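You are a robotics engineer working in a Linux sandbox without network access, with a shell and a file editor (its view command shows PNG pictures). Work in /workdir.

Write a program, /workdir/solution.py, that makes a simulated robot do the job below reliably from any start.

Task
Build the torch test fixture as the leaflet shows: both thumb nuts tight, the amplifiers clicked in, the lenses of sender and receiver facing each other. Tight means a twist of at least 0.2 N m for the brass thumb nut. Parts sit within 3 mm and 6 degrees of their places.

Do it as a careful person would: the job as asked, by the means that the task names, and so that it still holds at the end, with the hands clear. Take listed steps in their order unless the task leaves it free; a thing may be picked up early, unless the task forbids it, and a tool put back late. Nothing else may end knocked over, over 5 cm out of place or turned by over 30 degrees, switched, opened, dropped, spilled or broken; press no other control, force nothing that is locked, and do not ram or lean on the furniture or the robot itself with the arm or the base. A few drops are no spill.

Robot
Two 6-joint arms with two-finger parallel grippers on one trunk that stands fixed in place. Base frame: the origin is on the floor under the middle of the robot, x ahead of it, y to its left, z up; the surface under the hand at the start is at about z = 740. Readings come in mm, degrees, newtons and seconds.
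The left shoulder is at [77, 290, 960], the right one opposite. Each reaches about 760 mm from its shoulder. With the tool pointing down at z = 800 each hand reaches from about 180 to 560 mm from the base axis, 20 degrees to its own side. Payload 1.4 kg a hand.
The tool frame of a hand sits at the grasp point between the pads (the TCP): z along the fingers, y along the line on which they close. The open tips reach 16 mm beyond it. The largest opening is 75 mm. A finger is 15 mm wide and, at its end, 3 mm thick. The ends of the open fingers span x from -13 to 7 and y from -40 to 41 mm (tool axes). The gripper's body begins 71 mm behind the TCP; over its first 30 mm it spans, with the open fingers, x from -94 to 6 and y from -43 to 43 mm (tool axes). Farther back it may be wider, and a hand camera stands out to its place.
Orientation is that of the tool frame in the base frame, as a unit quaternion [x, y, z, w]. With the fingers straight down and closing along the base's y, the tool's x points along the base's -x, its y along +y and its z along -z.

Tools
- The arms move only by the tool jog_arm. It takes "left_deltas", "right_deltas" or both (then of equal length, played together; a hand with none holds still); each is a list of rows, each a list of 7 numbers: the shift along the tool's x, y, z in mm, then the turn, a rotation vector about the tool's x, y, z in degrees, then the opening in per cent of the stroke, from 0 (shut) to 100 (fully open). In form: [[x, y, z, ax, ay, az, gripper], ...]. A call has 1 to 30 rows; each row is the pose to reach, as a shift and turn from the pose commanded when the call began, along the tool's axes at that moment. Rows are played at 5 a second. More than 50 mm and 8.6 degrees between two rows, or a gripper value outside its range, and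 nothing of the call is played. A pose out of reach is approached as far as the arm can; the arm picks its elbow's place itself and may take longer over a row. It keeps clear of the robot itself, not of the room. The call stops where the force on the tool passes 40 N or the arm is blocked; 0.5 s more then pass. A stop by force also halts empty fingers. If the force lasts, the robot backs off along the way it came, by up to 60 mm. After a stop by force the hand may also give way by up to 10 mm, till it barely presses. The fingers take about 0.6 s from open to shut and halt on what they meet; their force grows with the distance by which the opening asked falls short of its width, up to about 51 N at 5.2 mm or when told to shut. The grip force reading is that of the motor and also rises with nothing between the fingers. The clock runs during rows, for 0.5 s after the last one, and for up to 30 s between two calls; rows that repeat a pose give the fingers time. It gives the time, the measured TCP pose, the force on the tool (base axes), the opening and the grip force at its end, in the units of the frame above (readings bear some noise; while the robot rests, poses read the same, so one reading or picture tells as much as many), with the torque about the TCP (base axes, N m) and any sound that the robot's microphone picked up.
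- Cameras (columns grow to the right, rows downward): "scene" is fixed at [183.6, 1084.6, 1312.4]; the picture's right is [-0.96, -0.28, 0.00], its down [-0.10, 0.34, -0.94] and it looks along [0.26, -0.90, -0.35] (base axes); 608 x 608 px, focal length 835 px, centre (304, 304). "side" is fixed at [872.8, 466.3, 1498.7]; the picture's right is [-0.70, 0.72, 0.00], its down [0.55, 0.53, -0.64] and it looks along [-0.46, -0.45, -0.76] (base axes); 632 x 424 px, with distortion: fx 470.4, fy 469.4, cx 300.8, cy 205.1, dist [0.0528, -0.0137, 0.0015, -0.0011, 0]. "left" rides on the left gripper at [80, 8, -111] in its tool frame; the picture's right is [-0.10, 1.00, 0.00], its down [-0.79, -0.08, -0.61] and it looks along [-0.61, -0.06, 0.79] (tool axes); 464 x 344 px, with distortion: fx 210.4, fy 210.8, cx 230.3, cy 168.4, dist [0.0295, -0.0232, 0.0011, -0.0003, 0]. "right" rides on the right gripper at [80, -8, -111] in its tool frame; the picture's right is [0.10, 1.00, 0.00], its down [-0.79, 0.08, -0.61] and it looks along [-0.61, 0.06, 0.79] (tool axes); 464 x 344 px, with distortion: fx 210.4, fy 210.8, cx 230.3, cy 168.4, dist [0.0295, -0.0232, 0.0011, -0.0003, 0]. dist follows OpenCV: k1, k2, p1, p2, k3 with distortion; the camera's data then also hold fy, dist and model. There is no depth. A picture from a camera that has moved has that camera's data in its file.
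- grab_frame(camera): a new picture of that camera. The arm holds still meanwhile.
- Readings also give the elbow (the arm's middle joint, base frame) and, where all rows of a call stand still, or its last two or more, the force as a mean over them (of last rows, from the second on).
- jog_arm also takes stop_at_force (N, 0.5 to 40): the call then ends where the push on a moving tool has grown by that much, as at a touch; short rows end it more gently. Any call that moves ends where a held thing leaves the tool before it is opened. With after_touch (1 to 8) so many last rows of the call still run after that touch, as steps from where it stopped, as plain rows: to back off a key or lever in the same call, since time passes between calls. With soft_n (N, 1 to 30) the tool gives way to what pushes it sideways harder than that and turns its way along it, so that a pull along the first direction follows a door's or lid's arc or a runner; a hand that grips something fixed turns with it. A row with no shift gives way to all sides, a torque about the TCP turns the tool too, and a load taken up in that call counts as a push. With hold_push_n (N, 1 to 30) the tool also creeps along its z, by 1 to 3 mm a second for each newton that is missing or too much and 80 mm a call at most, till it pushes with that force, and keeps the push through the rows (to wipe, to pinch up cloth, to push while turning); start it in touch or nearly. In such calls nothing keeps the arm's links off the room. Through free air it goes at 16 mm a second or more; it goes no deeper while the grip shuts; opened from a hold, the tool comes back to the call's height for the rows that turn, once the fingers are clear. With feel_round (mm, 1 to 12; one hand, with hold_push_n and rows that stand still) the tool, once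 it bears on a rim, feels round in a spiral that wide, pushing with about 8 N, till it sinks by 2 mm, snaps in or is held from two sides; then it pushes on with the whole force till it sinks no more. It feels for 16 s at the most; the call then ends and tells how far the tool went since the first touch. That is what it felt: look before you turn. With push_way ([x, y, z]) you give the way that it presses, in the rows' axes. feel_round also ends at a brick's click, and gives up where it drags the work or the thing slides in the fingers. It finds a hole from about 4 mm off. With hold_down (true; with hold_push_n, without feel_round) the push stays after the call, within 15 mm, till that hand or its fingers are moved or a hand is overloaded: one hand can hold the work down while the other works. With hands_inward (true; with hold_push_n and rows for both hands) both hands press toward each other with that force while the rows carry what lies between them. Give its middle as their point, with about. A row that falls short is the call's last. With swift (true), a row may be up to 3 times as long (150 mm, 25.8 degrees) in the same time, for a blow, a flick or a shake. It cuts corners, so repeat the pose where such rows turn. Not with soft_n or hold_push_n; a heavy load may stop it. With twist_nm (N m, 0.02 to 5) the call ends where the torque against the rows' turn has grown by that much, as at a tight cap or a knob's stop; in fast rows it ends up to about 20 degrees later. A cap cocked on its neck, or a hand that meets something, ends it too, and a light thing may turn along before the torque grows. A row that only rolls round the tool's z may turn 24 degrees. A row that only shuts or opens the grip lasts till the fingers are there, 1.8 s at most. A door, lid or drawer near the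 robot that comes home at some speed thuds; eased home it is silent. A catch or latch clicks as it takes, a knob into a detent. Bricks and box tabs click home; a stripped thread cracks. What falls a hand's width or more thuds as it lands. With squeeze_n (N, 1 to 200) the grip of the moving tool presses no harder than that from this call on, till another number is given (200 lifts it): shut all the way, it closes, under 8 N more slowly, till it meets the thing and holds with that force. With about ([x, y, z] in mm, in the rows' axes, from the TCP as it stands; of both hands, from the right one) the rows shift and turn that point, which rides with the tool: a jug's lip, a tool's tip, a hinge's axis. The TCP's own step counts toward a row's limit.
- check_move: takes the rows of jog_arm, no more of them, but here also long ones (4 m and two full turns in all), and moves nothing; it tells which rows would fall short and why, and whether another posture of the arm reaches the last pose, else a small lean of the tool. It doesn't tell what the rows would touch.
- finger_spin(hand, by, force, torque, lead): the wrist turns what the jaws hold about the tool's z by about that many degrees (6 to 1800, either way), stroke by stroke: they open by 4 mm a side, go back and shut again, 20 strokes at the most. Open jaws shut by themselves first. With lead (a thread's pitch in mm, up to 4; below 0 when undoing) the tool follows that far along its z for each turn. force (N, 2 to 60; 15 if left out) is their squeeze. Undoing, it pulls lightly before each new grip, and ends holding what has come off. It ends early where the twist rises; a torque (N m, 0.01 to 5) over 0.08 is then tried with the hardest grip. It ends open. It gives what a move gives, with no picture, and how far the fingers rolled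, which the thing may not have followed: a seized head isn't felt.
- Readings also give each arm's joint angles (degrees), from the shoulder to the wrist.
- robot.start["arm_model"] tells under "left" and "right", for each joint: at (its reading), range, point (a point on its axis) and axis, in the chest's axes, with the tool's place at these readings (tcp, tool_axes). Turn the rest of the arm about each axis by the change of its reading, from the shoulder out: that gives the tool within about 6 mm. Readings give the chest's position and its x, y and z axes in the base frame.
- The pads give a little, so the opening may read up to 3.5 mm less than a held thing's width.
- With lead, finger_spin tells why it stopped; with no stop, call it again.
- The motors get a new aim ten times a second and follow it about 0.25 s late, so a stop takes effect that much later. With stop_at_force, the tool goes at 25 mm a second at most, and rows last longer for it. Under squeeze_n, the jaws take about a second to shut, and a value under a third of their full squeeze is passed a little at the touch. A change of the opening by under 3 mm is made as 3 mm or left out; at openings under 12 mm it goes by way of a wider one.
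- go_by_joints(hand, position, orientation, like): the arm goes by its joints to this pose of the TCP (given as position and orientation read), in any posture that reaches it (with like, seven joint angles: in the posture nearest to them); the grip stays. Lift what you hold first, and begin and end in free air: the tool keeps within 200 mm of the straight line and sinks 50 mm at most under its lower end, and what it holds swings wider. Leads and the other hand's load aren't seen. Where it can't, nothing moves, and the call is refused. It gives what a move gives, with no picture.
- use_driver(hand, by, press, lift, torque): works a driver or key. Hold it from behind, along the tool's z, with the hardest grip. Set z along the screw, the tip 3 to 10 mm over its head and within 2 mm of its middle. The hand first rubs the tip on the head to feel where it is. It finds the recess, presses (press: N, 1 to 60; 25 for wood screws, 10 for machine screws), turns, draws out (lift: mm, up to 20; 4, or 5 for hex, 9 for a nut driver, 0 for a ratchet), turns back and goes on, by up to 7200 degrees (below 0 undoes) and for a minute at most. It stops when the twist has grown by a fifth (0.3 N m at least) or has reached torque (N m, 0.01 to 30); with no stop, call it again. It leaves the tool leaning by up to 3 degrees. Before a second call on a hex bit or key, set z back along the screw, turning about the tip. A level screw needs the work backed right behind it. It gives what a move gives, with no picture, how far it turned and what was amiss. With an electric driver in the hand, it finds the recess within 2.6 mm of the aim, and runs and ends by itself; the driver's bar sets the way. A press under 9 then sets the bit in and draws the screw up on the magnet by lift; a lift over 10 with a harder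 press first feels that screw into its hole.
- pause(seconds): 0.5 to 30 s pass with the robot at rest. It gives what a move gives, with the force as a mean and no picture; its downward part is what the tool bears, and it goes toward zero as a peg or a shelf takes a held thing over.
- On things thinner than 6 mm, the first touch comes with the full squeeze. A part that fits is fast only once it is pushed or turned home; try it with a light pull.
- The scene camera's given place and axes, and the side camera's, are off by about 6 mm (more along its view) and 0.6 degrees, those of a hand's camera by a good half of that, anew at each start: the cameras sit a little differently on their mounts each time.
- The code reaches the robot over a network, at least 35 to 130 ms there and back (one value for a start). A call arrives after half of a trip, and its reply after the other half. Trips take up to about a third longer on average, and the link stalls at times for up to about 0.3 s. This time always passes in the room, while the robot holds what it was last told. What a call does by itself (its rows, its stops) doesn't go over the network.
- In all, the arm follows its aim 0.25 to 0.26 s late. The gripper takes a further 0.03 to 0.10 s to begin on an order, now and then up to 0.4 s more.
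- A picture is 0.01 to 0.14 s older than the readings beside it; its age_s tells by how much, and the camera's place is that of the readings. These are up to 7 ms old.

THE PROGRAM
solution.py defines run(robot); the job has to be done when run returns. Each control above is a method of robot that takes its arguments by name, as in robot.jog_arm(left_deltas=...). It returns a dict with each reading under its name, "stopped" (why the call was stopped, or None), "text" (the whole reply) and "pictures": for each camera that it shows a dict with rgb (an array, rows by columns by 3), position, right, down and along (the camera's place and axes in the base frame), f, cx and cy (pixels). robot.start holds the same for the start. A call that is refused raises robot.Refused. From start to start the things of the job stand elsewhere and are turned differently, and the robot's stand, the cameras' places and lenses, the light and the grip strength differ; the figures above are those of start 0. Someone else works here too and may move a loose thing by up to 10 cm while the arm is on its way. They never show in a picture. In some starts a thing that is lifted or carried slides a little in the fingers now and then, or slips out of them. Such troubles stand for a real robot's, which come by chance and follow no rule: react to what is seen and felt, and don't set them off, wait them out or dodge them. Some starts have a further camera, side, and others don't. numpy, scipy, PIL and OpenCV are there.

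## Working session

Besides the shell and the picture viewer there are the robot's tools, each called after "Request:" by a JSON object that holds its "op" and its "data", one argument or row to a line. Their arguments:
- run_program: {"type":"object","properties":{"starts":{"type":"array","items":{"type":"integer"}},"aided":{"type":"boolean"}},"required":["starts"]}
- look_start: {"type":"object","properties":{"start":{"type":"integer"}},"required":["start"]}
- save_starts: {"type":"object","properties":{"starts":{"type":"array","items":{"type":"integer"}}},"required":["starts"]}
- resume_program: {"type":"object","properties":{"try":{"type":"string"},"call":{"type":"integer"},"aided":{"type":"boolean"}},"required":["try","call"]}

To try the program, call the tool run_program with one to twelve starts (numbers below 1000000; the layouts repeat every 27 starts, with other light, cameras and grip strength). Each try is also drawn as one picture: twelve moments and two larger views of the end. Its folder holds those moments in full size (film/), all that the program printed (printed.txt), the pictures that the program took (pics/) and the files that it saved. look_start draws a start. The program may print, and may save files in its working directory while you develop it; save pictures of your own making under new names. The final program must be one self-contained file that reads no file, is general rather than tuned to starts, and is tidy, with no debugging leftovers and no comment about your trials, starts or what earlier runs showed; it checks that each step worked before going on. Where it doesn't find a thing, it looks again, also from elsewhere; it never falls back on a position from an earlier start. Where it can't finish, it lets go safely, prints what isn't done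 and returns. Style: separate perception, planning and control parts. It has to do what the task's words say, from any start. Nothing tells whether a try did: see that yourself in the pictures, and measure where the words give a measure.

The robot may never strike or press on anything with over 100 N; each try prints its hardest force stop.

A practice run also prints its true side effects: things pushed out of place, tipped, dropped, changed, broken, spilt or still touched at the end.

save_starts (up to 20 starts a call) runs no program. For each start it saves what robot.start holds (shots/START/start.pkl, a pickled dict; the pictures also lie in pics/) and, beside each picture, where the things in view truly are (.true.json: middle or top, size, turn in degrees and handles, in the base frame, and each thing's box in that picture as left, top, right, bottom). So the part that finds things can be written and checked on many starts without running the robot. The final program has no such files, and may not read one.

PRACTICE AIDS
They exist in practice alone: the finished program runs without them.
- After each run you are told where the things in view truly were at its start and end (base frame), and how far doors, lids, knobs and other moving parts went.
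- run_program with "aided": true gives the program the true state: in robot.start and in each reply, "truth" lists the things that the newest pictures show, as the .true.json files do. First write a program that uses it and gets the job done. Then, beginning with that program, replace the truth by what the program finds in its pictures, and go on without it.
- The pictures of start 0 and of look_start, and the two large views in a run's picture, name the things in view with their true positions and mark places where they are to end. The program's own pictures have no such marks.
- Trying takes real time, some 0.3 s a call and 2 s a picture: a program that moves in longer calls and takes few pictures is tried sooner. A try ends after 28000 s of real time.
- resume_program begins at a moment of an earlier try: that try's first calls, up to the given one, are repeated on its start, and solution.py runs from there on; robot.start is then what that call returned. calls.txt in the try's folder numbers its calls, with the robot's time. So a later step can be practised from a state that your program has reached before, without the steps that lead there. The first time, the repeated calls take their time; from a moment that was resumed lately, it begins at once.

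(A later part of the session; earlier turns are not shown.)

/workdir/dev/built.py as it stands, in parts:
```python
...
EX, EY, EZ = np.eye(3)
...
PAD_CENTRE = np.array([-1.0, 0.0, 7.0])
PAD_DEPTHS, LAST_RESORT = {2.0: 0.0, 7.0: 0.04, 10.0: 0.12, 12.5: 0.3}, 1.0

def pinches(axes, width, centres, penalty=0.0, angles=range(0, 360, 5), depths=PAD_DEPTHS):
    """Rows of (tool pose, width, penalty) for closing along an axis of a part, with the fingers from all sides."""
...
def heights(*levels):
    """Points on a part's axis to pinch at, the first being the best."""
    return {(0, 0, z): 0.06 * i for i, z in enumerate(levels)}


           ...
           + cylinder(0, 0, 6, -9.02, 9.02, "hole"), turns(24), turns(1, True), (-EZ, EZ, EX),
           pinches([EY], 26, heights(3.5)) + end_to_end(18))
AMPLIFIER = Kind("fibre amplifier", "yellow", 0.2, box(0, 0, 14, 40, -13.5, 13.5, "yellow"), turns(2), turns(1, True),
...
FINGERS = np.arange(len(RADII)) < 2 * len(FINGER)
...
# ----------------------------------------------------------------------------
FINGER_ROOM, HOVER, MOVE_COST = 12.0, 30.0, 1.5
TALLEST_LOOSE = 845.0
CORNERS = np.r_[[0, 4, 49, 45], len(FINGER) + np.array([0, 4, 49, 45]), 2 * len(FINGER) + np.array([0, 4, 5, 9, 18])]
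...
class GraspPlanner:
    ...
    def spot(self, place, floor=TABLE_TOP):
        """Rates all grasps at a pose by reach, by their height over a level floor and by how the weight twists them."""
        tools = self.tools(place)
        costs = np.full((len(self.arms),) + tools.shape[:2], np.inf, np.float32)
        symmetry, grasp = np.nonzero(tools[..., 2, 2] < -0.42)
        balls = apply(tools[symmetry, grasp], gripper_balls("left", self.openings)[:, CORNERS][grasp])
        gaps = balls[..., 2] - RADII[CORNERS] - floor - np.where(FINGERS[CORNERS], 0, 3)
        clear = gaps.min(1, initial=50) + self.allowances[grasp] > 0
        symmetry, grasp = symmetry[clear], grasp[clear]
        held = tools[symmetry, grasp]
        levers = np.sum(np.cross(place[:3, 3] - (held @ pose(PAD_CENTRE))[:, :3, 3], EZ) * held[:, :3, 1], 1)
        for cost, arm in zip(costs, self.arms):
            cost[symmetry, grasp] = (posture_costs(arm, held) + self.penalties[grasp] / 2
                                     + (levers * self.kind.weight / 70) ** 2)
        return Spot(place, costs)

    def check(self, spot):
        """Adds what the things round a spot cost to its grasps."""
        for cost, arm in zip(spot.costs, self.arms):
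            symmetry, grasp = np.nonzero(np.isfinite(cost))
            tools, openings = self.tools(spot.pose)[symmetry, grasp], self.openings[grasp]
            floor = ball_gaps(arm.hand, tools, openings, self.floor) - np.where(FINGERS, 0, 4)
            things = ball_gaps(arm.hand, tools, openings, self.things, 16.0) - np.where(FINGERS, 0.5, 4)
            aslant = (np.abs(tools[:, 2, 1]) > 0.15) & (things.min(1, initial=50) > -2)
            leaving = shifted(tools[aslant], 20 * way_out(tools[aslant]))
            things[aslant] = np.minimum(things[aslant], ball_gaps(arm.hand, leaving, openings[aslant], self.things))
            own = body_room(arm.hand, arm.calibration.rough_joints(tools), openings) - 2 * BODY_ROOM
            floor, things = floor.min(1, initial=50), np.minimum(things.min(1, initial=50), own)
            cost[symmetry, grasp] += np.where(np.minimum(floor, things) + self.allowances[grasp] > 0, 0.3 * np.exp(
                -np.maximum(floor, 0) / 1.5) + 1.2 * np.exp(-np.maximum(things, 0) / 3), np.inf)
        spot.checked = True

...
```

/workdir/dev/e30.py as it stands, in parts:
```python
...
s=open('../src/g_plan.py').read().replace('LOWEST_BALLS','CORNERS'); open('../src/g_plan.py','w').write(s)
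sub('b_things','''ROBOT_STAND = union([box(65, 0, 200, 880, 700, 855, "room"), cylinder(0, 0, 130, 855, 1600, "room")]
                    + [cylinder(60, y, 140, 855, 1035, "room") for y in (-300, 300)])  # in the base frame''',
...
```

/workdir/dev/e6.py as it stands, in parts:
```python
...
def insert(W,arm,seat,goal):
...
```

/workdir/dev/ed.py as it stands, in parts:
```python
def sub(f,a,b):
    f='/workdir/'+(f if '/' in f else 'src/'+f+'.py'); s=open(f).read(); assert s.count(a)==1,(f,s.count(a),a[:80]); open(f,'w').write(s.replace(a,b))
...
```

```bash
cd /workdir && cat src/f_eyes.py src/h_control.py
```

```text
# ----------------------------------------------------------------------------
# Perception: the bench, the cameras and the parts in their pictures
# ----------------------------------------------------------------------------
@dataclass(eq=False)
class Part:
    """One part: where it was last seen and how surely, the views that show it there, and its seat once it is in."""
    kind: Kind
    pose: np.ndarray = None
    views: list = field(default_factory=list)
    belief: float = 0.0
    lead: float = 0.0
    lost: bool = True
    seat: Seat = None
    fastened: bool = False

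    @property
    def position(self):
        return self.pose[:3, 3]

    def accept(self, sighting):
        self.pose, self.views, self.lost = sighting.fit.pose, sighting.views, False
        self.belief, self.lead = sighting.belief, sighting.lead

    def lose(self):
        self.views, self.lead, self.lost, self.seat, self.fastened = [], 0.0, True, None, False


class Bench:
    """All that is known to stand on the table. The base lies loose on the mat, so it has a pose of its own."""

    def __init__(self):
        self.base, self.obstacles = pose(), []
        self.parts = [Part(kind) for kind, count in STOCK.items() for _ in range(count)]

    def landmarks(self):
        return MAT + BASE.at(self.base)

    def surroundings(self, *without):
        return union([TABLE, WALL, CLOTHS, CRADLES, STUDS.at(self.base)] + self.obstacles
                     + [part.kind.shape.at(part.pose) for part in self.parts if not part.lost and part not in without])

    def shape(self, *without):
        return self.landmarks() + self.surroundings(*without)

    def occupant(self, seat):
        return next((part for part in self.parts if seat and part.seat is seat), None)

    def goal(self, seat):
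        """Where a seat is now, given how its host has come to sit."""
        goal, host = self.base @ seat.pose, self.occupant(seat.host)
        return shifted(goal, (host.position - apply(self.base, seat.host.centre)) * (1, 1, 0)) if host else goal

    def move_base(self, base):
        for part in self.parts:
            if part.seat:
                part.pose = base @ inverse(self.base) @ part.pose
        self.base = base


class Eyes:
    """Takes pictures, finds from the fixture in them where each camera stands, and fits the parts to them."""

    def __init__(self, robot, bench, arms):
        self.robot, self.bench, self.arms = robot, bench, {arm.hand: arm for arm in arms}
        self.room_cameras = sorted(set(robot.start["pictures"]) - set(HANDS))
        self.balances, self.fixed = {}, {}

    def find_fixture(self, camera):
        """The fixture's pose in the base frame, by a new picture of a camera; None if that does not show it."""
        view, fits = View(self.robot.grab_frame(camera=camera)["pictures"][camera]), []
        doubt = doubt_of((22, 22, 8), 2.5 if camera in HANDS else (0.5, 0.5, 0.7))
        for x, y in itertools.product(range(360, 670, 50), range(-140, 170, 50)):
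            view.pose = shifted(view.given, (-x, -y, 0))
            fits.append(locate_camera(view, MAT + BASE, TABLE, doubt))
        best = max(fits, key=lambda fit: fit.share * (fit.expected > 80))
        return pose(apply(view.given @ inverse(best.pose), EZ * BASE_TOP) * (1, 1, 0)) if best.share > 0.3 else None

    def hide_arms(self, view):
        for arm in self.arms.values():
            centres = apply(arm.tool, gripper_balls(arm.hand, arm.opening))
            for piece in range(3 if view.camera == arm.hand else 4):
                view.free[silhouette(view, centres[PIECES == piece], RADII[PIECES == piece], 1.2) > 100] = 0
            if view.camera != arm.hand:
                joints = apply(arm.calibration.stand, chain(arm.q)[0])
                for k in range(4):
                    view.free[silhouette(view, joints[k:k + 2], np.array([48.0, 48.0]), 0) > 100] = 0

    def grab(self, camera):
        """A new picture, placed where its camera is believed to stand."""
        arm = self.arms.get(camera)
        if arm:
            arm.settle()
        view = View(self.robot.grab_frame(camera=camera)["pictures"][camera], self.balances.get(camera, np.ones(3)))
        view.camera = camera
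        if arm:
            view.posture = arm.q, arm.heading
            view.pose = arm.calibration.camera(*view.posture)
        else:
            view.pose, view.doubt = self.fixed[camera]
        self.hide_arms(view)
        return view

    def locate(self, view, calibration=None, doubt=None):
        """Corrects a view's pose by the landmarks in it, and returns their fit."""
        if calibration:
            view.pose = calibration.camera(*view.posture)
            view.doubt = calibration.doubt(*view.posture) + (0 if doubt is None else doubt)
        landmarks, others = self.bench.landmarks(), self.bench.surroundings()
        fit = locate_camera(view, landmarks, others, view.doubt)
        if calibration and fit.share < 0.7 and fit.expected > 40:
            wider = locate_camera(view, landmarks, others, view.doubt + doubt_of(3, 0.8))
            if wider.seen > 1.1 * fit.seen + 5:
                fit, view.doubt = wider, view.doubt + doubt_of(3, 0.8)
        view.located = fit.share > 0.35 and fit.seen > 25
        if view.located:
            view.pose, view.doubt = fit.pose, np.linalg.inv(np.linalg.inv(view.doubt) + fit.information)
        return fit

    def look(self, camera):
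        view = self.grab(camera)
        if camera in self.arms:
            calibration = self.arms[camera].calibration
            fit = self.locate(view, calibration)
            if view.located:
                calibration.learn(*view.posture, fit)
        return view

    def look_round(self, arm):
        """Views from a hand and from the cameras of the room, with the base's place brought up to date."""
        views = [self.look(camera) for camera in self.fixed]
        self.track_base(views)
        return [self.look(arm.hand)] + views

    def balance(self, views):
        """Evens out a camera's colour cast by the grey of the mat."""
        gains = [mat_balance(view, self.bench.shape()) for view in views]
        gains = [gain for gain in gains if gain is not None]
        self.balances[views[0].camera] = np.median(gains, 0) if gains else np.ones(3)
        for view in views:
            view.set_balance(self.balances[views[0].camera])

    def calibrate_room_cameras(self, fixture):
        for camera in self.room_cameras:
            self.fixed[camera] = inverse(fixture) @ View(self.robot.start["pictures"][camera]).given, doubt_of(12, 0.7)
        views = [self.grab(camera) for camera in self.fixed]
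        for view in views:
            self.locate(view)
            self.fixed[view.camera] = view.pose, view.doubt
            self.balance([view])
            if not view.located:
                del self.fixed[view.camera]
        return [view for view in views if view.located]

    def calibrate(self, arm, views):
        """Learns an arm's errors from its first views; as one view may mislead, the clearest each get to go first."""
        def learn(order, guide=None):
            calibration, merit = copy.deepcopy(arm.calibration), 0.0
            for view in order:
                fit = self.locate(view, guide or calibration, doubt_of(1.5, 0.3))
                if view.located:
                    calibration.learn(*view.posture, fit)
                    merit += fit.merit
            return merit, calibration

        views = sorted(views, key=lambda view: -self.locate(view, arm.calibration).merit)
        guide = max((learn(views[k:] + views[:k]) for k in range(3)), key=lambda result: result[0])[1]
        calibration = learn(views, guide)[1]
        mount = find_mount(views, calibration.first_mount, arm.opening)
        if mount is None or sum(view.located for view in views) < 0.6 * len(views):
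            return False
        arm.calibration, calibration.camera_in_tool = calibration, mount
        self.balance(views)
        return True

    def track_base(self, views):
        """Follows the base where the cameras of the room show that it has slid."""
        views = [view.taken_as_exact() for view in views]
        bench, others = self.bench, MAT + self.bench.surroundings()
        if not views:
            return
        fit = align(views, BASE, bench.base, doubt_of((3, 3, 0.01), (0.01, 0.01, 1.5)), others, (3, 2, 1.2))
        if fit.share < 0.3 and fit.expected > 80:
            doubt = doubt_of((40, 40, 0.01), (0.01, 0.01, 6))
            fit = max([fit] + [align(views, BASE, bench.base, doubt, others, (4, 2, 1.2), start)
                               for start in search(views[0], BASE, bench.base, doubt, others, 60)], key=lambda f: f.merit)
        slide = twist_between(bench.base, fit.pose)
        if fit.share > 0.3 and slide @ fit.information @ slide > 25 and np.abs(slide * (1, 1, 0, 0, 0, 2.4)).max() > 0.8:
            bench.move_base(fit.pose)

    def sight(self, part, views):
        """A sighting of a part in new views, near where it was; its earlier views count too if it has not moved."""
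        kind, others = part.kind, self.bench.shape(part)
        views = sharpest(views, part.position, len(views))
        if not views:
            return None
        finder = Finder(views, others, kind)
        fit = resting_fit(kind, views, part.pose, others, bool(part.seat))
        belief = finder.belief(views, fit)
        other = finder.examine(apply(part.pose, kind.patch)) if belief < SURE_BELIEF else None
        if other and other.belief > belief + 0.2:
            return other
        if np.linalg.norm(fit.pose[:3, 3] - part.position) < 3:
            views = views + sharpest(part.views, part.position, 4)
        favour = min(part.lead, CLEAR_LEAD / 2 if part.views else CLEAR_LEAD + 1)
        fit, lead = best_look_alike(kind, views, fit.pose, others, favour, bool(part.seat))
        return Sighting(fit, views, max(belief, finder.belief(finder.views, fit)), lead)

    def sight_held(self, arm, views):
        """How the held part sits in the hand, by the hand's view (the first) and others; None if they do not show it."""
        part, others = arm.held, self.bench.shape(arm.held)
        tool = views[0].pose @ inverse(arm.calibration.camera_in_tool)
        views = [views[0].taken_as_exact()] + views[1:]
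        grip, axes = tool @ pose(PAD_CENTRE), tool[:3, :3]
        shape = part.kind.shape.at(inverse(pose(PAD_CENTRE)) @ arm.in_hand)
        fit = align(views, shape, grip, doubt_of((1.5, 0.5, 1.5), (0.7, 2.5, 0.7), axes), others, creases=True)
        slid = doubt_of((4, 0.6, 4), (1, 12, 1), axes)
        starts = search(views[0], shape, grip, slid, others, 25)
        other = max((align(views, shape, grip, slid, others, (4, 2.5, 1.5), start, creases=True) for start in starts),
                    key=lambda f: f.merit)
        fit = other if other.merit > fit.merit + 8 + 0.25 * abs(fit.merit) else fit
        if fit.share < (0.08 if part.kind is POST else 0.2):
            return None
        return inverse(tool) @ fit.pose @ inverse(pose(PAD_CENTRE)) @ arm.in_hand
# ----------------------------------------------------------------------------
# Control: moving a soft arm with sticky joints
# ----------------------------------------------------------------------------
ROW_TIME, JOINT_LAG = 0.2, np.array([0.04, 0.04, 0.04, 0.25, 0.25, 0.25])
DROOP = np.array([0, 0.15, 0.25, 0, 0, 0])
SHAKE = np.array([1.9, 1.9, -1.7, -1.7, 1.45, 1.45, -1.25, -1.25, 1.1, 1.1, 0])
FULL_OPENING, FULL_SQUEEZE = 75.0, 200


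class Trouble(Exception):
    """A step did not work out; the message says how."""


class Stopped(Trouble):
    """A move was cut short or refused by the robot."""


class Arm:
    """One arm: its readings, its motors' aim, and what its gripper holds."""

    def __init__(self, robot, hand):
        self.robot, self.hand, self.partner = robot, hand, None
        self.q, self.heading = read_joints(hand, robot.start), np.zeros(6)
        self.aim, self.grip, self.heard = None, FULL_OPENING, ""
        self.held, self.in_hand, self.load, self.sag = None, None, 0.0, np.zeros(6)
        self.mishaps = []
        mount = inverse(shifted(tool_at(self.q), foot(hand))) @ View(robot.start["pictures"][hand]).given
        self.calibration = Calibration(pose(foot(hand)), mount)
        self.read(robot.start)

    @property
    def tool(self):
        return self.calibration.tool(self.q, self.heading)

    def wariness(self, postures):
        """A cost for postures near those in which something has gone wrong."""
        return sum(1.5 * np.exp(-np.sum((postures - q) ** 2, -1) / 18 ** 2) for q in self.mishaps)

    def read(self, reply):
        q = read_joints(self.hand, reply)
        self.heading = np.where(np.abs(q - self.q) > 0.25, np.sign(q - self.q), self.heading)
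        self.q, self.opening, self.moment = q, reply[self.hand + "_opening"], np.array(reply[self.hand + "_moment"])
        self.angles, self.heard = reply[self.hand + "_joint angles"], self.heard + str(reply.get("heard") or "")
        if self.held:
            self.held.pose = self.tool @ self.in_hand

    def send(self, control, **arguments):
        """Calls one of the robot's controls. After a stop, the aims of both arms are unknown."""
        try:
            reply = getattr(self.robot, control)(**arguments)
        except self.robot.Refused as refusal:
            raise Stopped(f"refused: {refusal}") from None
        self.read(reply)
        self.partner.read(reply)
        if reply["stopped"] or "out of reach" in reply["text"]:
            self.aim = self.partner.aim = None
            raise Stopped(reply["stopped"] or "a move fell short")

    def take_aim(self, rise=0.0):
        """Sets the motors' aim to a known posture, where the arm stands or a little above."""
        for shift in (12 * EZ, 12 * EZ + 6 * EX, 15 * EX):
            if body_room(self.hand, self.q[None], self.opening)[0] < BODY_ROOM:
                self.jog(pose([shift @ tool_at(self.q)[:3, :3]] * 2), np.full(2, self.grip))
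        q = np.clip(joints_for(shifted(tool_at(self.q), rise * EZ)), JOINT_LOW + 1, JOINT_HIGH - 1)
        tool = shifted(tool_at(q), foot(self.hand))
        self.send("go_by_joints", hand=self.hand, position=tool[:3, 3].tolist(), like=self.angles,
                  orientation=Rotation.from_matrix(tool[:3, :3]).as_quat().tolist())
        self.aim = q

    def jog(self, moves, grips, **options):
        rows = np.c_[moves[:, :3, 3], turn_vector(moves[:, :3, :3]), np.clip(grips / FULL_OPENING, 0, 1) * 100]
        self.grip = grips[-1]
        self.send("jog_arm", **{self.hand + "_deltas": rows.tolist()}, **options)

    def play(self, aims, grips=None, **options):
        """Plays one aim a row, with more rows where a step would be too long."""
        if self.aim is None:
            self.take_aim()
        aims = np.r_[[self.aim], np.clip(aims, JOINT_LOW - 0.5, JOINT_HIGH + 0.5)]
        tools = tool_at(aims)
        steps = twist_between(tools[:-1], tools[1:])
        cuts = 1 + np.maximum(np.linalg.norm(steps[:, :3], axis=1) // 46, np.linalg.norm(steps[:, 3:], axis=1) // 8.2)
        grips = np.repeat(np.broadcast_to(self.grip if grips is None else grips, len(steps)), cuts.astype(int))
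        aims = np.concatenate([np.linspace(a, b, int(n) + 1)[1:] for a, b, n in zip(aims, aims[1:], cuts)])
        for chunk in np.array_split(np.arange(len(aims)), (len(aims) + 29) // 30):
            self.jog(inverse(tool_at(self.aim)) @ tool_at(aims[chunk]), grips[chunk], **options)
            self.aim = aims[chunk[-1]]

    def set_grip(self, opening, squeeze=FULL_SQUEEZE):
        self.jog(np.array([pose(), pose()]), np.array([opening, opening], float), squeeze_n=squeeze)

    def bearing(self, q, force, point):
        """What to add to the aim at a posture for a point of the tool to press down with a force."""
        slopes = self.calibration.jacobian(q, apply(self.calibration.tool(q, 0), point))
        return -force * np.degrees(slopes[2]) / 1000 / STIFFNESS

    def support(self, q):
        """What to add to the aim at a posture for the arm to stay there with its load."""
        return self.sag - DROOP + (self.bearing(q, -self.load, self.in_hand[:3, 3]) if self.load else 0)

    def follow(self, way, grips=None, extra=0.0, **options):
        """Leads the joints along a way, one posture a row, far enough ahead to overcome their friction and lag.

        The lead is cut short where it would point into the robot's own stand."""
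        steps = np.diff(np.r_[[self.q], way], axis=0)
        plain = way + np.array([self.support(q) for q in way]) + extra
        friction = np.clip(steps / 0.01, -1, 1) * drag(way)
        leads = np.r_[friction + steps * JOINT_LAG / ROW_TIME, friction[-1:], np.zeros((1, 6))]
        choices = np.r_[plain, plain[-1:], plain[-1:]] + np.multiply.outer([1, 0.5, 0.25, 0], leads)
        room = np.array([body_room(self.hand, aims, max(self.opening, *grips or [0])) for aims in choices])
        aims = choices[np.argmax(np.minimum(room, BODY_ROOM), 0), np.arange(len(leads))]
        self.play(aims, None if grips is None else np.where(np.arange(len(aims)) < len(way) / 2, *grips), **options)

    def glide(self, corners, speed=32.0, grip=None):
        """Moves through corner postures, changing the grip half way; speed is in mm a row."""
        corners = np.r_[[self.q], corners]
        ways = [eased(a, b, speed) for a, b in zip(corners, corners[1:]) if np.abs(b - a).max() > 0.01]
        self.mishaps.append(corners[-1])
        self.follow(np.concatenate(ways or [corners[-1:]]), None if grip is None else (self.grip, grip))
        if np.abs(self.q - corners[-1]).max() > 3.5:
            self.settle()
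        if np.abs(self.q - corners[-1]).max() > 3.5:
            self.aim = None
            self.follow(eased(self.q, corners[-1], 6))
        if np.abs(self.q - corners[-1]).max() > 5:
            self.aim = None
            raise Stopped("the arm did not arrive")
        self.mishaps.pop()

    def settle(self):
        """Waits until the joints have stopped creeping."""
        for _ in range(4):
            q = self.q
            self.send("pause", seconds=0.5)
            if np.abs(self.q - q).max() < 0.15:
                break

    def posture_for(self, target, point=np.zeros(3), free=ALL_JOINTS, weights=(1, 1, 1, 1, 1, 1), start=None):
        """The posture that brings the tool, above all a point of it, nearest to a target by some of the joints."""
        q, weights = np.clip(self.q if start is None else start, JOINT_LOW, JOINT_HIGH), np.array(weights, float)
        for _ in range(8):
            heading = np.where(np.abs(q - self.q) > 0.25, np.sign(q - self.q), self.heading)
            now = self.calibration.tool(q, heading) @ pose(point)
            slopes = self.calibration.jacobian(q, now[:3, 3]) * weights[:, None] * free
            step = np.linalg.solve(slopes.T @ slopes + 1e-4 * np.eye(6),
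                                   slopes.T @ (twist_between(now, target @ pose(point)) * weights))
            q = q + step / max(1, np.abs(step).max() / 12)
            free, q = free & (q >= JOINT_LOW) & (q <= JOINT_HIGH), np.clip(q, JOINT_LOW, JOINT_HIGH)
            if np.abs(step).max() < 0.02:
                break
        return q

    def error(self, target, point=np.zeros(3)):
        return twist_between(self.tool @ pose(point), target @ pose(point))

    def reach(self, target, point=np.zeros(3), speed=8.0):
        """Goes a short way to a target. The elbow, which sticks and slips most, stays put unless it is needed."""
        q = self.posture_for(target, point, LIGHT_JOINTS, (1, 1, 1, 0.2, 0.2, 0.5))
        miss = twist_between(self.calibration.tool(q, self.heading) @ pose(point), target @ pose(point))
        self.glide([q if np.linalg.norm(miss) < 2.2 else self.posture_for(target, point)], speed)

    def rise(self, height, point=np.zeros(3), speed=5.0):
        """Raises or lowers a point of the tool by the shoulder alone."""
        self.glide([self.posture_for(shifted(self.tool, height * EZ), point, SHOULDER, (0, 0, 1, 0, 0, 0))], speed)

    def trim(self, target, point=np.zeros(3), tolerance=0.6, span=0.0, tries=3):
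        """Brings a point of the tool, and a span either side of it, over its target by shaking the wrist into place."""
        for _ in range(tries):
            error = self.error(target, point)
            if np.hypot(np.linalg.norm(error[:2]), span * np.radians(error[5])) < tolerance:
                break
            q = self.posture_for(target, point, WRIST_JOINTS, (1, 1, 0.02, 0.05, 0.05, 0.3 + span / 57))
            self.play(q + self.support(q) + np.outer(SHAKE, drag(q) * WRIST_JOINTS * np.where(q > self.q, 1, -1)))
            short = np.clip(q - self.q, -1, 1) * WRIST_JOINTS
            self.sag += 0.8 * (short - np.clip(short, -0.15, 0.15)) * bool(self.held)

    def line(self, shift, point, step):
        """Postures that carry a point of the tool along a straight line."""
        start, way, length = self.tool, [self.q], np.linalg.norm(shift)
        for share in np.linspace(0, 1, int(length / step) + 2)[1:]:
            way.append(self.posture_for(shifted(start, share * shift), point, LIGHT_JOINTS if length < 15 else ALL_JOINTS,
                                        (1, 1, 1, 0.15, 0.15, 0.3), way[-1]))
        return np.array(way[1:])

    def circle(self, tool, centre, angles):
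        """Postures that swing a tool pose round the upright through a centre."""
        return self.calibration.joints(pose(centre, about(2, angles)) @ shifted(tool, -centre), 0)

    def work_down(self, way, force, point, sway, twirl=0.7):
        """Follows a way while pressing down and circling the wrist, which eases a part into its fit."""
        rows, change = np.arange(len(way)), way[-1] - self.q
        circle = np.c_[np.zeros((len(way), 3)), np.cos(rows * np.pi / 2), np.sin(rows * np.pi / 2),
                       twirl * np.cos(rows * np.pi / 3)] * np.reshape(sway, (-1, 1))
        heading = np.where(SHOULDER, 1, np.sign(change) * (np.abs(change) > 0.3) * ~WRIST_JOINTS)
        aims = (way + self.support(way[-1]) + drag(way) * heading
                + np.outer(np.minimum((rows + 1) / 2, 1) * force, self.bearing(way[-1], 1, point)))
        self.play(np.r_[aims + circle, aims[-1:]])

    def relax(self):
        """Takes all push and lift off what the hand touches."""
        self.play([self.q - DROOP])

    def let_go(self, opening):
        self.held, self.load, self.sag = None, 0.0, np.zeros(6)
        if self.aim is None:
            self.set_grip(opening)
        else:
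            self.play(np.tile(self.q - DROOP, (4, 1)), np.repeat([self.grip, opening], 2))
```

```bash
cd /workdir && cat src/c_arm.py dev/vj.py dev/sv.py dev/p1.py dev/ed.py dev/mk.sh dev/cfg.py dev/cfg0.py
```

```text
# ----------------------------------------------------------------------------
# The arm: six joints (yaw, shoulder, elbow, pitch, sway, roll), the same way round for both hands
# ----------------------------------------------------------------------------
HANDS = {"left": 1, "right": -1}
UPPER_ARM, FOREARM, ELBOW_BEND, WRIST_LINK = 264.0, 252.24, 13.76, 74.0
WRIST_TO_TCP = np.array([44.0, 0.0, 166.3])
JOINT_LOW = np.array([-100.0, -60, 24, -84, -84, -114])
JOINT_HIGH = np.array([100.0, 112, 168, 85, 84, 114])
STIFFNESS = np.radians([80.0, 80, 80, 10, 10, 10])
ALL_JOINTS, LIGHT_JOINTS = np.ones(6, bool), np.arange(6) != 2
SHOULDER, WRIST_JOINTS = np.arange(6) == 1, np.arange(6) > 2
DOWN = np.diag([-1.0, 1, -1])


def foot(hand):
    return np.array([60.0, 300.0 * HANDS[hand], 960.0])


def chain(q):
    """A point on each joint's axis, the axes, and the tool's pose, seen from the arm's foot."""
    q = np.asarray(q, float)
    yaw = about(2, q[..., 0])
    shoulder = yaw[..., 0] * 20
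    elbow = shoulder + (yaw @ about(1, q[..., 1]))[..., 2] * UPPER_ARM
    pitch_point = elbow + (yaw @ about(1, q[..., 1] + q[..., 2] - ELBOW_BEND))[..., 2] * FOREARM
    pitched = yaw @ about(1, q[..., 1] + q[..., 2] + q[..., 3])
    wrist = pitch_point + pitched[..., 2] * WRIST_LINK
    tool = pitched @ about(0, q[..., 4]) @ about(2, q[..., 5])
    points = np.stack([0 * wrist, shoulder, elbow, pitch_point, wrist, wrist], -2)
    axes = np.stack([yaw[..., 2], yaw[..., 1], yaw[..., 1], yaw[..., 1], pitched[..., 0], tool[..., 2]], -2)
    return points, axes, pose(wrist + tool @ WRIST_TO_TCP, tool)


def tool_at(q):
    return chain(q)[2]


def joints_for(tool):
    """The posture for each tool pose; a pose that is too far gives a straight elbow."""
    wrist = tool[..., :3, 3] - tool[..., :3, :3] @ WRIST_TO_TCP
    yaw = np.degrees(np.arctan2(wrist[..., 1], wrist[..., 0]))
    m = about(2, -yaw) @ tool[..., :3, :3]
    pitch = np.arctan2(m[..., 0, 2], m[..., 2, 2]) % (2 * np.pi)
    out = np.hypot(wrist[..., 0], wrist[..., 1]) - 20 - WRIST_LINK * np.sin(pitch)
    up = wrist[..., 2] - WRIST_LINK * np.cos(pitch)
    bend = np.arccos(np.clip((out ** 2 + up ** 2 - UPPER_ARM ** 2 - FOREARM ** 2) / (2 * UPPER_ARM * FOREARM), -1, 1))
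    shoulder = np.degrees(np.arctan2(out, up) - np.arctan2(FOREARM * np.sin(bend), UPPER_ARM + FOREARM * np.cos(bend)))
    elbow = np.degrees(bend) + ELBOW_BEND
    return np.stack([yaw, shoulder, elbow, np.degrees(pitch) - shoulder - elbow,
                     np.degrees(np.arcsin(np.clip(-m[..., 1, 2], -1, 1))),
                     np.degrees(np.arctan2(m[..., 1, 0], m[..., 1, 1]))], -1)


def joint_room(q):
    """Degrees left to the nearest joint limit."""
    return np.minimum(q - JOINT_LOW, JOINT_HIGH - q).min(-1)


def jacobian(q, point=None):
    """Shift of a point on the tool (mm) and turn of the tool (degrees) for a degree of each joint."""
    points, axes, tool = chain(q)
    point = tool[:3, 3] if point is None else point
    return np.c_[np.radians(np.cross(axes, point - points)), axes].T


def weight_torque(q):
    """The torque of the arm's own weight on each joint, roughly (N m)."""
    points, axes, tool = chain(q)
    centres = np.concatenate([(points[..., :4, :] + points[..., 1:5, :]) / 2,
                              apply(tool, np.array([(0, 0, 20), (3, 0, 70)]) - WRIST_TO_TCP)], -2)
    carried = np.triu(np.tile([0, 1.47, 0.98, 0.47, 0.4, 0.6], (6, 1)))
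    levers = carried @ centres - carried.sum(1)[:, None] * points
    return np.sum(np.cross(levers, -0.00981 * EZ) * axes, -1)


def read_joints(hand, reply):
    """The posture from all readings of a reply together, finer than the joint readings alone."""
    angles, side = reply[hand + "_joint angles"], -HANDS[hand]
    q = np.array([side * angles[0], angles[1], angles[3], angles[4], side * (angles[5] - 90), side * angles[6]])
    points, _, tool = chain(q)
    read = pose(reply[hand + "_position"] - foot(hand), Rotation.from_quat(reply[hand + "_orientation"]).as_matrix())
    elbow = jacobian(q, points[2])[:3] * [1, 1, 0, 0, 0, 0]
    rows = np.r_[np.eye(6) / 0.04, jacobian(q) / np.repeat([0.12, 0.06], 3)[:, None], elbow / 0.3]
    errors = np.r_[np.zeros(6), twist_between(tool, read) / np.repeat([0.12, 0.06], 3),
                   (reply[hand + "_elbow"] - foot(hand) - points[2]) / 0.3]
    return q + np.linalg.lstsq(rows, errors, rcond=None)[0]


def finger_balls(profile, across):
    """Balls (x, y, z, radius) that fill a finger whose pad lies in y = 0, from rows of its level, back and thickness."""
    levels, backs, thicknesses = np.array(profile).T
    balls = []
    for z in (14.7, 11, 7, 2, -4, -11, -20, -31, -44, -58):
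        radius = np.interp(z, levels, thicknesses) / 2
        balls += [(x, radius, z, radius) for x in np.linspace(np.interp(z, levels, backs) + radius, 6.3 - radius, across)]
    return np.array(balls)


FINGER = finger_balls([(-58, -67, 23), (16, -8, 3)], 5)  # with the hollow behind its curved back
FINGERTIP = finger_balls([(-30, -26, 15), (-15, -17, 9), (0, -12, 5), (16, -8, 3)], 4)[:28]  # as it looks
PALM = np.array([(x, y, -73, 6) for x in (-88, 0) for y in (-38, -19, 0, 19, 38)]
                + [(x, y, -85, 17) for x in (-77, -44, -11) for y in (-27, 27)]
                + [(-44, 0, -112, 42), (-44, 0, -160, 42)], float)
CAMERA_ARM = np.array([(80, 8, -111, 18), (54, 6, -120, 9), (32, 4, -124, 9), (12, 2, -128, 9)], float)
RADII = np.r_[FINGER, FINGER, PALM, CAMERA_ARM][:, 3]
FINGERS = np.arange(len(RADII)) < 2 * len(FINGER)
PIECES = np.repeat(range(4), [len(FINGER), len(FINGER), len(PALM), len(CAMERA_ARM)])


def gripper_balls(hand, opening):
    """The centres, in the tool's frame, of the balls that stand for the gripper at each opening."""
    centres = np.r_[FINGER, FINGER * (1, -1, 1, 1), PALM, CAMERA_ARM * (1, HANDS[hand], 1, 1)][:, :3]
    return centres + np.multiply.outer(np.asarray(opening) / 2, np.outer(np.array([1, -1, 0, 0])[PIECES], EY))


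def ball_gaps(hand, tools, openings, scene, enough=12.0):
    """The room between the scene and each ball of the gripper at each pose, as far as it is less than enough."""
    centres, gaps = apply(tools, gripper_balls(hand, openings)), np.empty((len(tools), len(RADII)))
    for balls in (RADII < 20, RADII >= 20):
        gaps[:, balls] = scene.distance(centres[:, balls], enough + RADII[balls].max()) - RADII[balls]
    return np.minimum(gaps, enough)


BODY_ROOM = 3.0
FINGER_BACKS = np.array([(x, y, z) for x, z in np.linspace((-22, 4), (-95, -58), 6) for y in (-40, -20, 0, 20, 40)])


def body_room(hand, postures, opening):
    """The room between a hand and the robot's stand, as the robot reckons it when it keeps clear of itself."""
    points, _, tools = chain(postures)
    tools, wrists = shifted(tools, foot(hand)), points[:, 3] + foot(hand)
    gaps = np.c_[ball_gaps(hand, tools, opening * np.ones(len(tools)), ROBOT_STAND, 32.0),
                 ROBOT_STAND.distance(apply(tools, FINGER_BACKS), 32.0), ROBOT_STAND.distance(wrists, 80.0) - 45]
    return gaps.min(1)


def drag(q):
    """The degrees by which each joint trails its aim through friction."""
    return np.array([0.35, 0.35, 0.5, 0.7, 0.85, 0.82]) + np.abs(weight_torque(q)) * (0, 0.11, 0.08, 0.5, 0, 0)


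class Calibration:
    """Where a hand truly is in the fixture's frame, learnt from the places at which its camera was seen to stand."""

    OFFSET, FLEX, PLAY, STAND, MOUNT = (slice(6 * i, 6 * i + 6) for i in range(5))
    SPREAD = np.r_[[2.2] * 6, 1e-3, 0.08, 0.12, 0.4, 0.4, 1e-3, 0.15, 0.04, 0.04, 0.04, 0.1, 0.1,
                   15, 15, 5, 0.3, 0.3, 1.0, 2.5, 2.5, 2.5, 0.3, 0.3, 0.3]
    WANDER = np.array([0.12, 0.07, 0.07, 0.12, 0.12, 0.12])

    def __init__(self, stand, mount):
        self.first_stand, self.first_mount = stand, mount
        self.camera_in_tool = mount
        self.values, self.covariance = np.zeros(30), np.diag(self.SPREAD ** 2)
        self.records, self.drift, self.anchor = [], np.zeros(6), np.zeros(6)

    @property
    def stand(self):
        return nudged(self.first_stand, self.values[self.STAND])

    @property
    def mount(self):
        return nudged(self.first_mount, self.values[self.MOUNT])

    def bend(self, torque, heading):
        return self.values[self.OFFSET] + self.values[self.FLEX] * torque + self.values[self.PLAY] * heading

    def modelled_camera(self, q, torque, heading):
        return self.stand @ tool_at(q + self.bend(torque, heading)) @ self.mount

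    def camera(self, q, heading):
        nearness = np.exp(-np.sum((q - self.anchor) ** 2, -1, keepdims=True) / 25 ** 2)
        return nudged(self.modelled_camera(q, weight_torque(q), heading), self.drift * nearness)

    def tool(self, q, heading):
        return self.camera(q, heading) @ inverse(self.camera_in_tool)

    def jacobian(self, q, point):
        """The twist about a point of the fixture's frame for a degree of each joint."""
        stand = self.stand
        return np.kron(np.eye(2), stand[:3, :3]) @ jacobian(q + self.values[self.OFFSET], apply(inverse(stand), point))

    def rough_joints(self, tools):
        return joints_for(inverse(self.stand) @ tools) - self.bend(np.array([0, 8, 5, 0.5, 0, 0]), 0)

    def joints(self, tool, heading):
        q = self.rough_joints(tool)
        for _ in range(3):
            q = q + self.rough_joints(tool) - self.rough_joints(self.tool(q, heading))
        return q

    def sensitivity(self, q, heading):
        """How the camera's pose changes with each value, and the doubt that no value explains."""
        camera = self.camera(q, heading)
        joints = self.jacobian(q, camera[:3, 3])
        slopes = np.c_[joints, joints * weight_torque(q), joints * heading,
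                       carry_over(camera[:3, 3] - self.stand[:3, 3]),
                       np.kron(np.eye(2), (camera @ inverse(self.mount))[:3, :3])]
        return slopes, joints * self.WANDER ** 2 @ joints.T + doubt_of(0.3, 0.05)

    def doubt(self, q, heading):
        slopes, floor = self.sensitivity(q, heading)
        return slopes @ self.covariance @ slopes.T + floor

    def learn(self, q, heading, fit):
        slopes, floor = self.sensitivity(q, heading)
        weight = np.linalg.solve(np.eye(6) + fit.information @ floor, fit.information)
        self.records.append((q, weight_torque(q), heading, fit.pose, weight, slopes))
        postures, torques, headings, seen, weights, slopes = map(np.array, zip(*self.records))
        for _ in range(4):
            errors = twist_between(self.modelled_camera(postures, torques, headings), seen)
            misfit = np.einsum("ni,nij,nj->n", errors, weights, errors)
            trusted = weights / (1 + misfit / max(15.0, 3 * np.median(misfit)))[:, None, None]
            weighted = np.einsum("nij,nik->njk", slopes, trusted)
            self.covariance = np.linalg.inv(np.einsum("njk,nkl->jl", weighted, slopes) + np.diag(self.SPREAD ** -2.0))
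            self.values = self.values + self.covariance @ (
                np.einsum("njk,nk->j", weighted, errors) - self.values / self.SPREAD ** 2)
        self.drift, self.anchor = twist_between(self.modelled_camera(q, torques[-1], heading), fit.pose), q
from sv import *
import time,os,sys
nm=lambda k:k.name.split()[-1][:4]
MANUAL={}
def stock(l):
    """bench after set-up with wrong or lost parts put at their true poses"""
    run=RUNS[l]; f=glob.glob(f'/workdir/runs/{run}/case_*_stock.pkl')
    if not f:
        n=int(re.search(r'#(\d+)',open(f'/workdir/runs/{run}/log.txt').read().split('SET UP')[1])[1]); f=[cpath(run,n)]
    c=load_case(f[0]); B=c['bench']; T=p1.truth(l); pl=[t for t in T if t['name']=='nest plate'][0]['centre']; F=np.array([pl[0]+150,pl[1],0.])
    B.obstacles[0]=ROBOT_STAND.at(c['arms'][0]['cal']['first_stand']@pose(-foot('left')))
    fake=p1.fake(l)[1].parts; used=set()
    for p in B.parts:
        m=[q for q in fake if q.kind is p.kind and not p.lost and np.linalg.norm(q.position-p.position)<9 and q not in used]
        p.ok=bool(m); used|=set(m[:1]); p.t=m[0].t if m else None
    for p in B.parts:
        if not p.ok:
            q=[q for q in fake if q.kind is p.kind and q not in used][0]; used.add(q); p.pose,p.lost,p.t=q.pose,False,q.t
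            if (l,nm(p.kind)) in MANUAL: p.pose=pose(p.position,MANUAL[l,nm(p.kind)])
    return arms_of(c),B
def why(arms,B,p,seat):
    def ok(parts,obst=None):
        C=copy.copy(B); C.parts=parts
        if obst is not None: C.obstacles=obst
        return plan_pick(arms,C,p,seat)
    if ok([q for q in B.parts if q.seat or q is p]): return 'loose'
    if ok([p]): return 'seated'
    if ok([p],B.obstacles[:1]): return 'leaflet'
    return 'stand' if ok([p],[]) else 'reach'
def work(l):
    arms,B=stock(l); o=f'{l:2d} '; t0=time.time()
    for seat in leaflet_steps():
        k=seat.kind; R=[(plan_pick(arms,B,p,seat),p) for p in B.parts if p.kind is k and not p.seat]
        pl,p=min(R,key=lambda r:r[0].cost if r[0] else 99)
        if pl is None: o+=f" [{nm(k)} FAIL {why(arms,B,p,seat)} T{p.t['tilt']} {p.position[:2].round()}{'' if p.ok else ' fake'}]"
        else:
            n=0; c0=pl.cost; w0=pl.width
            while pl and n<4:
                a=pl.arm; a.held=p; a.in_hand=inverse(pl.tool)@p.pose; a.opening=pl.width-1; r=plan_place(arms,B,a,seat); a.held=None; n+=1
                if r is None: o+=f' [{nm(k)} noplace]'; break
                p.pose=r[0]
                if r[1]: o+=f" {nm(k)[:2]}{n if n>1 else ''}{f'(c{c0:.0f}w{w0:.0f})' if c0>5.5 else ''}:{tilt_of(r[0]@inverse(a.in_hand)):.0f}"; break
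                pl=plan_pick(arms,B,p,seat)
            else: o+=f' [{nm(k)} loop]'
        p.pose=seat.pose; p.seat=seat
        if k is NUT: r=plan_stroke(arms,B,p); o+=f'/{r[2]:.0f}' if r else '/NONE'
    return o+f' t={time.time()-t0:.0f}'
if __name__=='__main__':
    import multiprocessing as mp
    print('\n'.join(mp.Pool(2).map(work,[int(a) for a in sys.argv[1:]] or range(27),1)))
from cs import *
import p1
RUNS={int(f.split('start')[1])%27:f.split('/')[-1] for r in('020','025','026') for f in glob.glob(f'/workdir/runs/{r}_start*')}
def survey(l,run=None):
    c=load_case(cpath(run or RUNS[l],1)); T=p1.truth(l); pl=[t for t in T if t['name']=='nest plate'][0]['centre']
    c['truth'],c['F']=T,np.array([pl[0]+150,pl[1],0.]); c['bench'].obstacles[0]=ROBOT_STAND.at(c['arms'][0]['cal']['first_stand']@pose(-foot('left')))
    lf=[l for l in open(f'/workdir/runs/{run or RUNS[l]}/log.txt') if l.startswith('leaflet')]
    import os; f=f'/workdir/dev/lf_{run or RUNS[l]}.pkl'
    if not os.path.exists(f): s=find_leaflet(c['views']); pickle.dump([getattr(s,k) for k in Shape.FIELDS],open(f,'wb'))
    c['bench'].obstacles.append(Shape(*pickle.load(open(f,'rb')))); return c
def crops(c,p,k=4,half=60,s=3):
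    V=sharpest(c['views'],np.array(p,float),k); ims=[]
    for v in V+[V[0]]*(k-len(V)):
        u=v.project(p); x0,y0=np.clip(u-half,0,[v.width-2*half,v.height-2*half]).astype(int)
        im=cv2.resize(v.raw[y0:y0+2*half,x0:x0+2*half],None,fx=s,fy=s,interpolation=cv2.INTER_CUBIC); cv2.circle(im,tuple(((u-(x0,y0))*s).astype(int).tolist()),2,(255,0,255),-1); ims.append(im)
    return ims
if __name__=='__main__':
    c=survey(19); ims=crops(c,(-62,-345,752))+crops(c,(208,111,749))
    c=survey(23); ims+=crops(c,(-3,-365,762))+crops(c,(115,194,764))
    save(ims,'t7.png',4)
from load import *
import glob,time,types
KINDS={k.name:k for k in STOCK}
def truth(s):
    seen={}
    for f in sorted(glob.glob(f'/workdir/shots/{s}/pics/*.true.json')):
        for t in json.load(open(f))['things']: seen[(t['name'],tuple(t['centre']))]=t
    return list(seen.values())
def fake(s):
    T=truth(s); pl=[t for t in T if t['name']=='nest plate'][0]['centre']; F=pose((pl[0]+150,pl[1],0))
    rb=types.SimpleNamespace(start=start(s)); arms=[Arm(rb,h) for h in HANDS]; B=Bench(); B.parts=[]
    for a in arms: a.calibration.first_stand=inverse(F)@pose(foot(a.hand))
    rng=np.random.default_rng(s)
    for t in T:
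        k=KINDS[t['name']]; c=np.array(t['centre'])-F[:3,3]
        if k is PLATE: R=np.eye(3)
        elif k is AMPLIFIER: R=about(2,t['yaw']-90)@about(1,t['tilt']*rng.choice([-1,1]))
        elif k in(SENDER,RECEIVER) and 80<t['tilt']<100: R=about(2,t['yaw'])@(about(0,90*rng.choice([-1,1])) if t['foot_top_z'][1]-t['foot_top_z'][0]<28 else about(1,-90))
        else: R=about(2,t['yaw'])@about(1,t['tilt'])
        p=Part(k,pose(c,R),lost=False); p.pose=p.pose@pose((-3*(k in(SENDER,RECEIVER)),0,0)); low=k.shape.at(p.pose).lowest()
        if low<740: p.pose=shifted(p.pose,(0,0,740-low))
        p.t=t; B.parts.append(p)
    B.obstacles=[box(65-F[0,3],-F[1,3],200,880,700,855,'room'),box(4,0,12,440,0,300,'paper').at(leaflet_pose(150,0))]
    return arms,B,F
def work_old(s):
    arms,B,F=fake(s); o=f'{s:2d} {F[0,3]:.0f},{F[1,3]:4.0f} '; t0=time.time()
    for seat in leaflet_steps():
        k=seat.kind; R=[(plan_pick(arms,B,p,seat),p) for p in B.parts if p.kind is k and not p.seat]
        if not R: o+=' ?'; continue
        pl,p=min(R,key=lambda r:r[0].cost if r[0] else 99)
        if pl is None: o+=f" [{k.name.split()[-1][:4]} FAIL T{p.t['tilt']} {p.position[:2].round()}]"
        else:
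            n=0
            while pl and n<4:
                a=pl.arm; a.held=p; a.in_hand=inverse(pl.tool)@p.pose; a.opening=pl.width-1; r=plan_place(arms,B,a,seat); a.held=None; n+=1
                if r is None: o+=' [noplace]'; break
                p.pose=r[0]
                if r[1]: o+=f" {k.name.split()[-1][:2]}{n if n>1 else ''}{'w' if k is PLATE and pl.width<40 else ''}:{tilt_of(r[0]@inverse(a.in_hand)):.0f}"; break
                pl=plan_pick(arms,B,p,seat)
            else: o+=f' [{k.name} loop]'
        p.pose=seat.pose; p.seat=seat
        if k is NUT: r=plan_stroke(arms,B,p); o+=f'/{r[2]-r[3]:.0f}@{tilt_of(r[1]):.0f}' if r else '/NONE'
    return o+f' t={time.time()-t0:.0f}'
if __name__=='__main__':
    import multiprocessing as mp,sys
    print('\n'.join(mp.Pool(2).map(work,[int(a) for a in sys.argv[1:]] or range(27))))
def sub(f,a,b):
    f='/workdir/'+(f if '/' in f else 'src/'+f+'.py'); s=open(f).read(); assert s.count(a)==1,(f,s.count(a),a[:80]); open(f,'w').write(s.replace(a,b))
def between(f,a,z,b):
    """replace from the start of a up to (not including) z"""
    f='/workdir/'+(f if '/' in f else 'src/'+f+'.py'); s=open(f).read(); assert s.count(a)==1,(f,s.count(a),a[:80]); i=s.index(a); j=len(s) if z is None else s.index(z,i+1); open(f,'w').write(s[:i]+b+s[j:])
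#!/bin/bash
# mk.sh file... : solution.py = src + extra dev files
cd /workdir; for f in src/*.py "$@"; do cat $f; echo; echo; done | sed -e :a -e '/^\n*$/{$d;N;ba' -e '}' > solution.py; python3 -m py_compile solution.py && wc -l solution.py
MAXTROUBLE,MAXT,SEATS,SKIP_AFTER=12,3500,None,6
MAXTROUBLE,MAXT,SEATS,SKIP_AFTER=12,3500,[],6
Job.inspect=lambda J:None
_search=Finder.search
def _s(F,area,count=4):
    r=_search(F,area,count); log('  search',nm(F.kind),len(F.views),[(s.fit.pose[:3,3],s.belief) for s in r[:3]]); return r
Finder.search=_s
wrap(Workplace,'set_up',lambda r,pre,W:case('stock',[]))
```

```bash
cd /workdir && export OMP_NUM_THREADS=1 && cp -r src bak/src_1030 && python3 - <<'E'
import sys; sys.path.insert(0,'dev')
from ed import *
sub('g_plan',"FINGER_ROOM, HOVER, MOVE_COST = 12.0, 30.0, 1.5","FINGER_ROOM, TIP_TOUCH, HOVER, MOVE_COST = 12.0, 1.5, 30.0, 1.5")
sub('g_plan',"floor - np.where(FINGERS[CORNERS], 0, 3)","floor - np.where(FINGERS[CORNERS], -TIP_TOUCH, 3)")
sub('g_plan',"self.floor) - np.where(FINGERS, 0, 4)","self.floor) - np.where(FINGERS, -TIP_TOUCH, 4)")
sub('g_plan',"self.allowances[grasp] > 0, 0.3 * np.exp(","self.allowances[grasp] > 0, 0.8 * np.exp(")
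sub('b_things',"{2.0: 0.0, 7.0: 0.04, 10.0: 0.12, 12.5: 0.3}, 1.0","{2.0: 0.0, 7.0: 0.04, 10.0: 0.12, 12.5: 0.3}, 1.0")
sub('b_things',"pinches([EY], 26, heights(3.5))","pinches([EY], 26, heights(3.5, 0.5))")
E
time python3 dev/vj.py
```

```text
 0  bu:20 bu:30 bu:25 bu:30 pl:30 nu:25/135 nu:60/75 am2:20 am3(c8w40):20 ne:30 ho:30 ga:40 po:25 po:55 re3(c9w26):25 se2(c7w31):60 t=20
 1  bu:25 bu:35 bu:30 bu2:25 pl:30 nu:30/105 nu2(c7w26):25/120 am:45 am3(c8w40):25 ne:30 ho:40 ga:35 po2:25 po:45 re:25 se:15 t=16
 2  bu:0 bu:20 bu:5 bu:5 pl:10 nu:20/195 nu2(c6w26):50/195 am2:0 am3(c10w27):10 ne:5 ho2(c6w42):50 ga:20 po:5 po:0 re:20 se:0 t=25
 3  bu:15 bu:20 bu:0 bu:35 pl:30 nu:15/195 nu:35/150 am2(c6w40):15 am3(c7w40):5 ne:25 ho:25 ga:25 po:15 po:15 re:15 se:5 t=16
 4  bu:0 bu:45 bu2(c6w16):40 bu2(c7w16):40 pl:0 nu:0/195 nu:5/195 am2:0 am3(c8w40):0 ne:0 ho:0 ga:20 po:15 po:10 re:25 se2:15 t=48
 5  bu:0 bu:0 bu:0 bu:5 pl:0 nu:25/195 nu2(c7w26):60/195 am3(c7w40):0 am3(c7w40):0 ne:0 ho:5 ga:25 po:5 po:0 re:5 se:10 t=32
 6  bu:0 bu:0 bu:5 bu2(c6w16):50 pl:0 nu:0/195 nu2(c6w26):40/195 am2(c6w40):0 am3(c7w40):0 ne:10 ho:0 ga2(c6w33):45 po:10 po2:50 re:25 se3(c6w25):0 t=51
 7  bu:0 bu:25 bu:20 bu:45 pl:20 nu:20/150 nu:5/195 am:40 am3(c7w40):15 ne:15 ho:30 ga:30 po:10 po:0 re2:50 se:0 t=19
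 8  bu:20 bu:15 bu:10 bu:30 pl:20 nu:10/195 nu:25/120 am3(c7w40):10 am3(c7w40):0 ne:30 ho:20 ga2(c7w33):45 po:20 po2(c8w66):50 re:20 se2(c6w31):60 t=26
 9  bu:20 bu:10 bu:5 bu2(c6w16):50 pl:15 nu:5/195 nu3(c10w26):60/120 am:35 am3(c7w40):0 ne:20 ho:15 ga:40 po:25 po:15 re2:25 se:15 t=32
10  bu:30 bu:30 bu:20 bu2(c6w16):30 pl:35 nu:25/135 nu:45/105 am3(c8w40):20 am3(c8w40):20 ne:35 ho:35 ga:40 po:25 po:15 re:30 se:10 t=17
11  bu:0 bu:5 bu:0 bu:15 pl:0 nu:0/195 nu:10/180 am3(c7w40):0 am3(c7w40):0 ne:25 ho:5 ga:30 po:15 po:5 re:30 se2(c6w31):5 t=23
12  bu:30 bu:25 bu:15 bu:35 pl:25 nu:20/150 nu2(c6w26):45/90 am3(c8w40):15 am3(c8w40):15 ne:25 [hold FAIL leaflet T90 [166. 180.]] ga:30 po:35 po:35 re2:35 se:15 t=28
13  bu:30 bu:30 bu:35 bu2(c6w16):50 pl:40 nu:25/135 nu:30/105 am3(c8w40):20 am3(c8w40):20 ne:35 ho:35 ga:40 po:25 [post FAIL reach T90 [  53. -326.]] re:30 se:20 t=29
14  bu:15 bu:10 bu:5 bu:20 pl:5 nu:5/195 nu:20/135 am2(c6w40):0 am3(c7w40):0 ne:15 ho2(c6w42):50 ga:25 po:30 po:60 re:30 se:15 t=16
15  bu:25 bu:15 bu:10 bu:30 pl:25 nu:10/195 nu:30/120 am2(c6w40):15 am3(c7w40):0 ne:30 ho2(c6w42):50 ga:60 po:20 po:5 re:20 se2:50 t=23
16  bu:25 bu:30 bu:20 bu:45 pl:35 nu:25/135 nu:45/105 am2(c6w40):25 am3(c8w40):20 ne:35 ho:35 ga:40 po:30 po:15 re:30 se:15 t=13
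17  bu:25 bu:25 bu:20 bu2(c6w16):45 pl:35 nu:25/135 nu2(c7w26):60/105 am3(c8w40):20 am3(c11w27):20 ne:30 ho:30 ga:40 po:25 po:15 re2(c6w31):25 se2:15 t=35
18  bu:25 bu:20 bu:15 bu2(c6w16):30 pl:40 nu:15/165 nu:30/105 am3(c8w40):15 am3(c8w40):0 ne:25 ho:30 [gaug FAIL reach T86 [ -24. -357.]] po:40 po:30 re2:40 se:30 t=23
19  bu:20 bu:35 bu:25 bu:45 pl:45 nu:30/120 nu:50/120 am2(c6w40):15 am3(c9w40):20 ne:25 ho:40 ga:35 po:30 po2(c7w66):50 re:25 se3(c8w26):10 t=23
20  bu:5 bu:0 bu:0 bu2(c6w16):50 pl:0 nu:0/195 nu2(c6w26):50/195 am3(c7w40):0 am3(c7w40):0 ne:0 ho:5 ga:15 po:20 po:10 re2:20 [send FAIL seated T67 [106.  37.]] t=46
21  bu:15 bu:10 bu:10 bu2(c6w16):40 pl:5 nu:5/195 nu:20/135 am2:0 am2(c7w40):10 ne:5 ho:15 ga:15 po:30 po:20 re:35 se2:50 t=28
22  bu:15 bu:50 bu:50 bu2(c7w16):50 pl:5 nu:5/195 nu:20/150 am3(c7w40):0 am3(c8w40):0 ne:15 ho:10 ga:30 po:10 po:10 re:10 se:0 t=37
23  bu:25 bu:30 bu:25 bu:50 pl:35 nu:25/105 nu:45/105 am3(c8w40):20 am3(c9w40):20 ne:35 ho:60 ga2(c8w33):55 po:30 po:15 re3(c9w26):30 se:20 t=18
24  bu:0 bu:5 bu:15 bu:5 pl:0 nu:0/195 nu2(c6w26):50/195 am3(c8w40):0 am3(c9w27):0 ne:0 ho:0 ga:20 po:5 po:0 re:5 [send FAIL reach T67 [-224.  -80.]] t=44
25  bu:10 bu:10 bu:5 bu2(c7w16):50 pl:15 nu:5/195 nu:20/195 am2(c6w40):5 am2(c6w40):0 ne:15 ho:15 ga:25 po:10 po:10 re:5 se:60 t=28
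26  bu:35 bu:30 bu:25 bu:40 pl:30 nu:25/120 nu:40/75 am2(c6w40):20 am3(c8w40):20 ne:30 [hold FAIL reach T90 [ 54. 346.]] ga:50 po:45 po:55 re3(c9w26):55 [send FAIL reach T67 [ 102. -242.]] t=37
real	6m34.459s
user	12m14.893s
sys	0m10.903s
```

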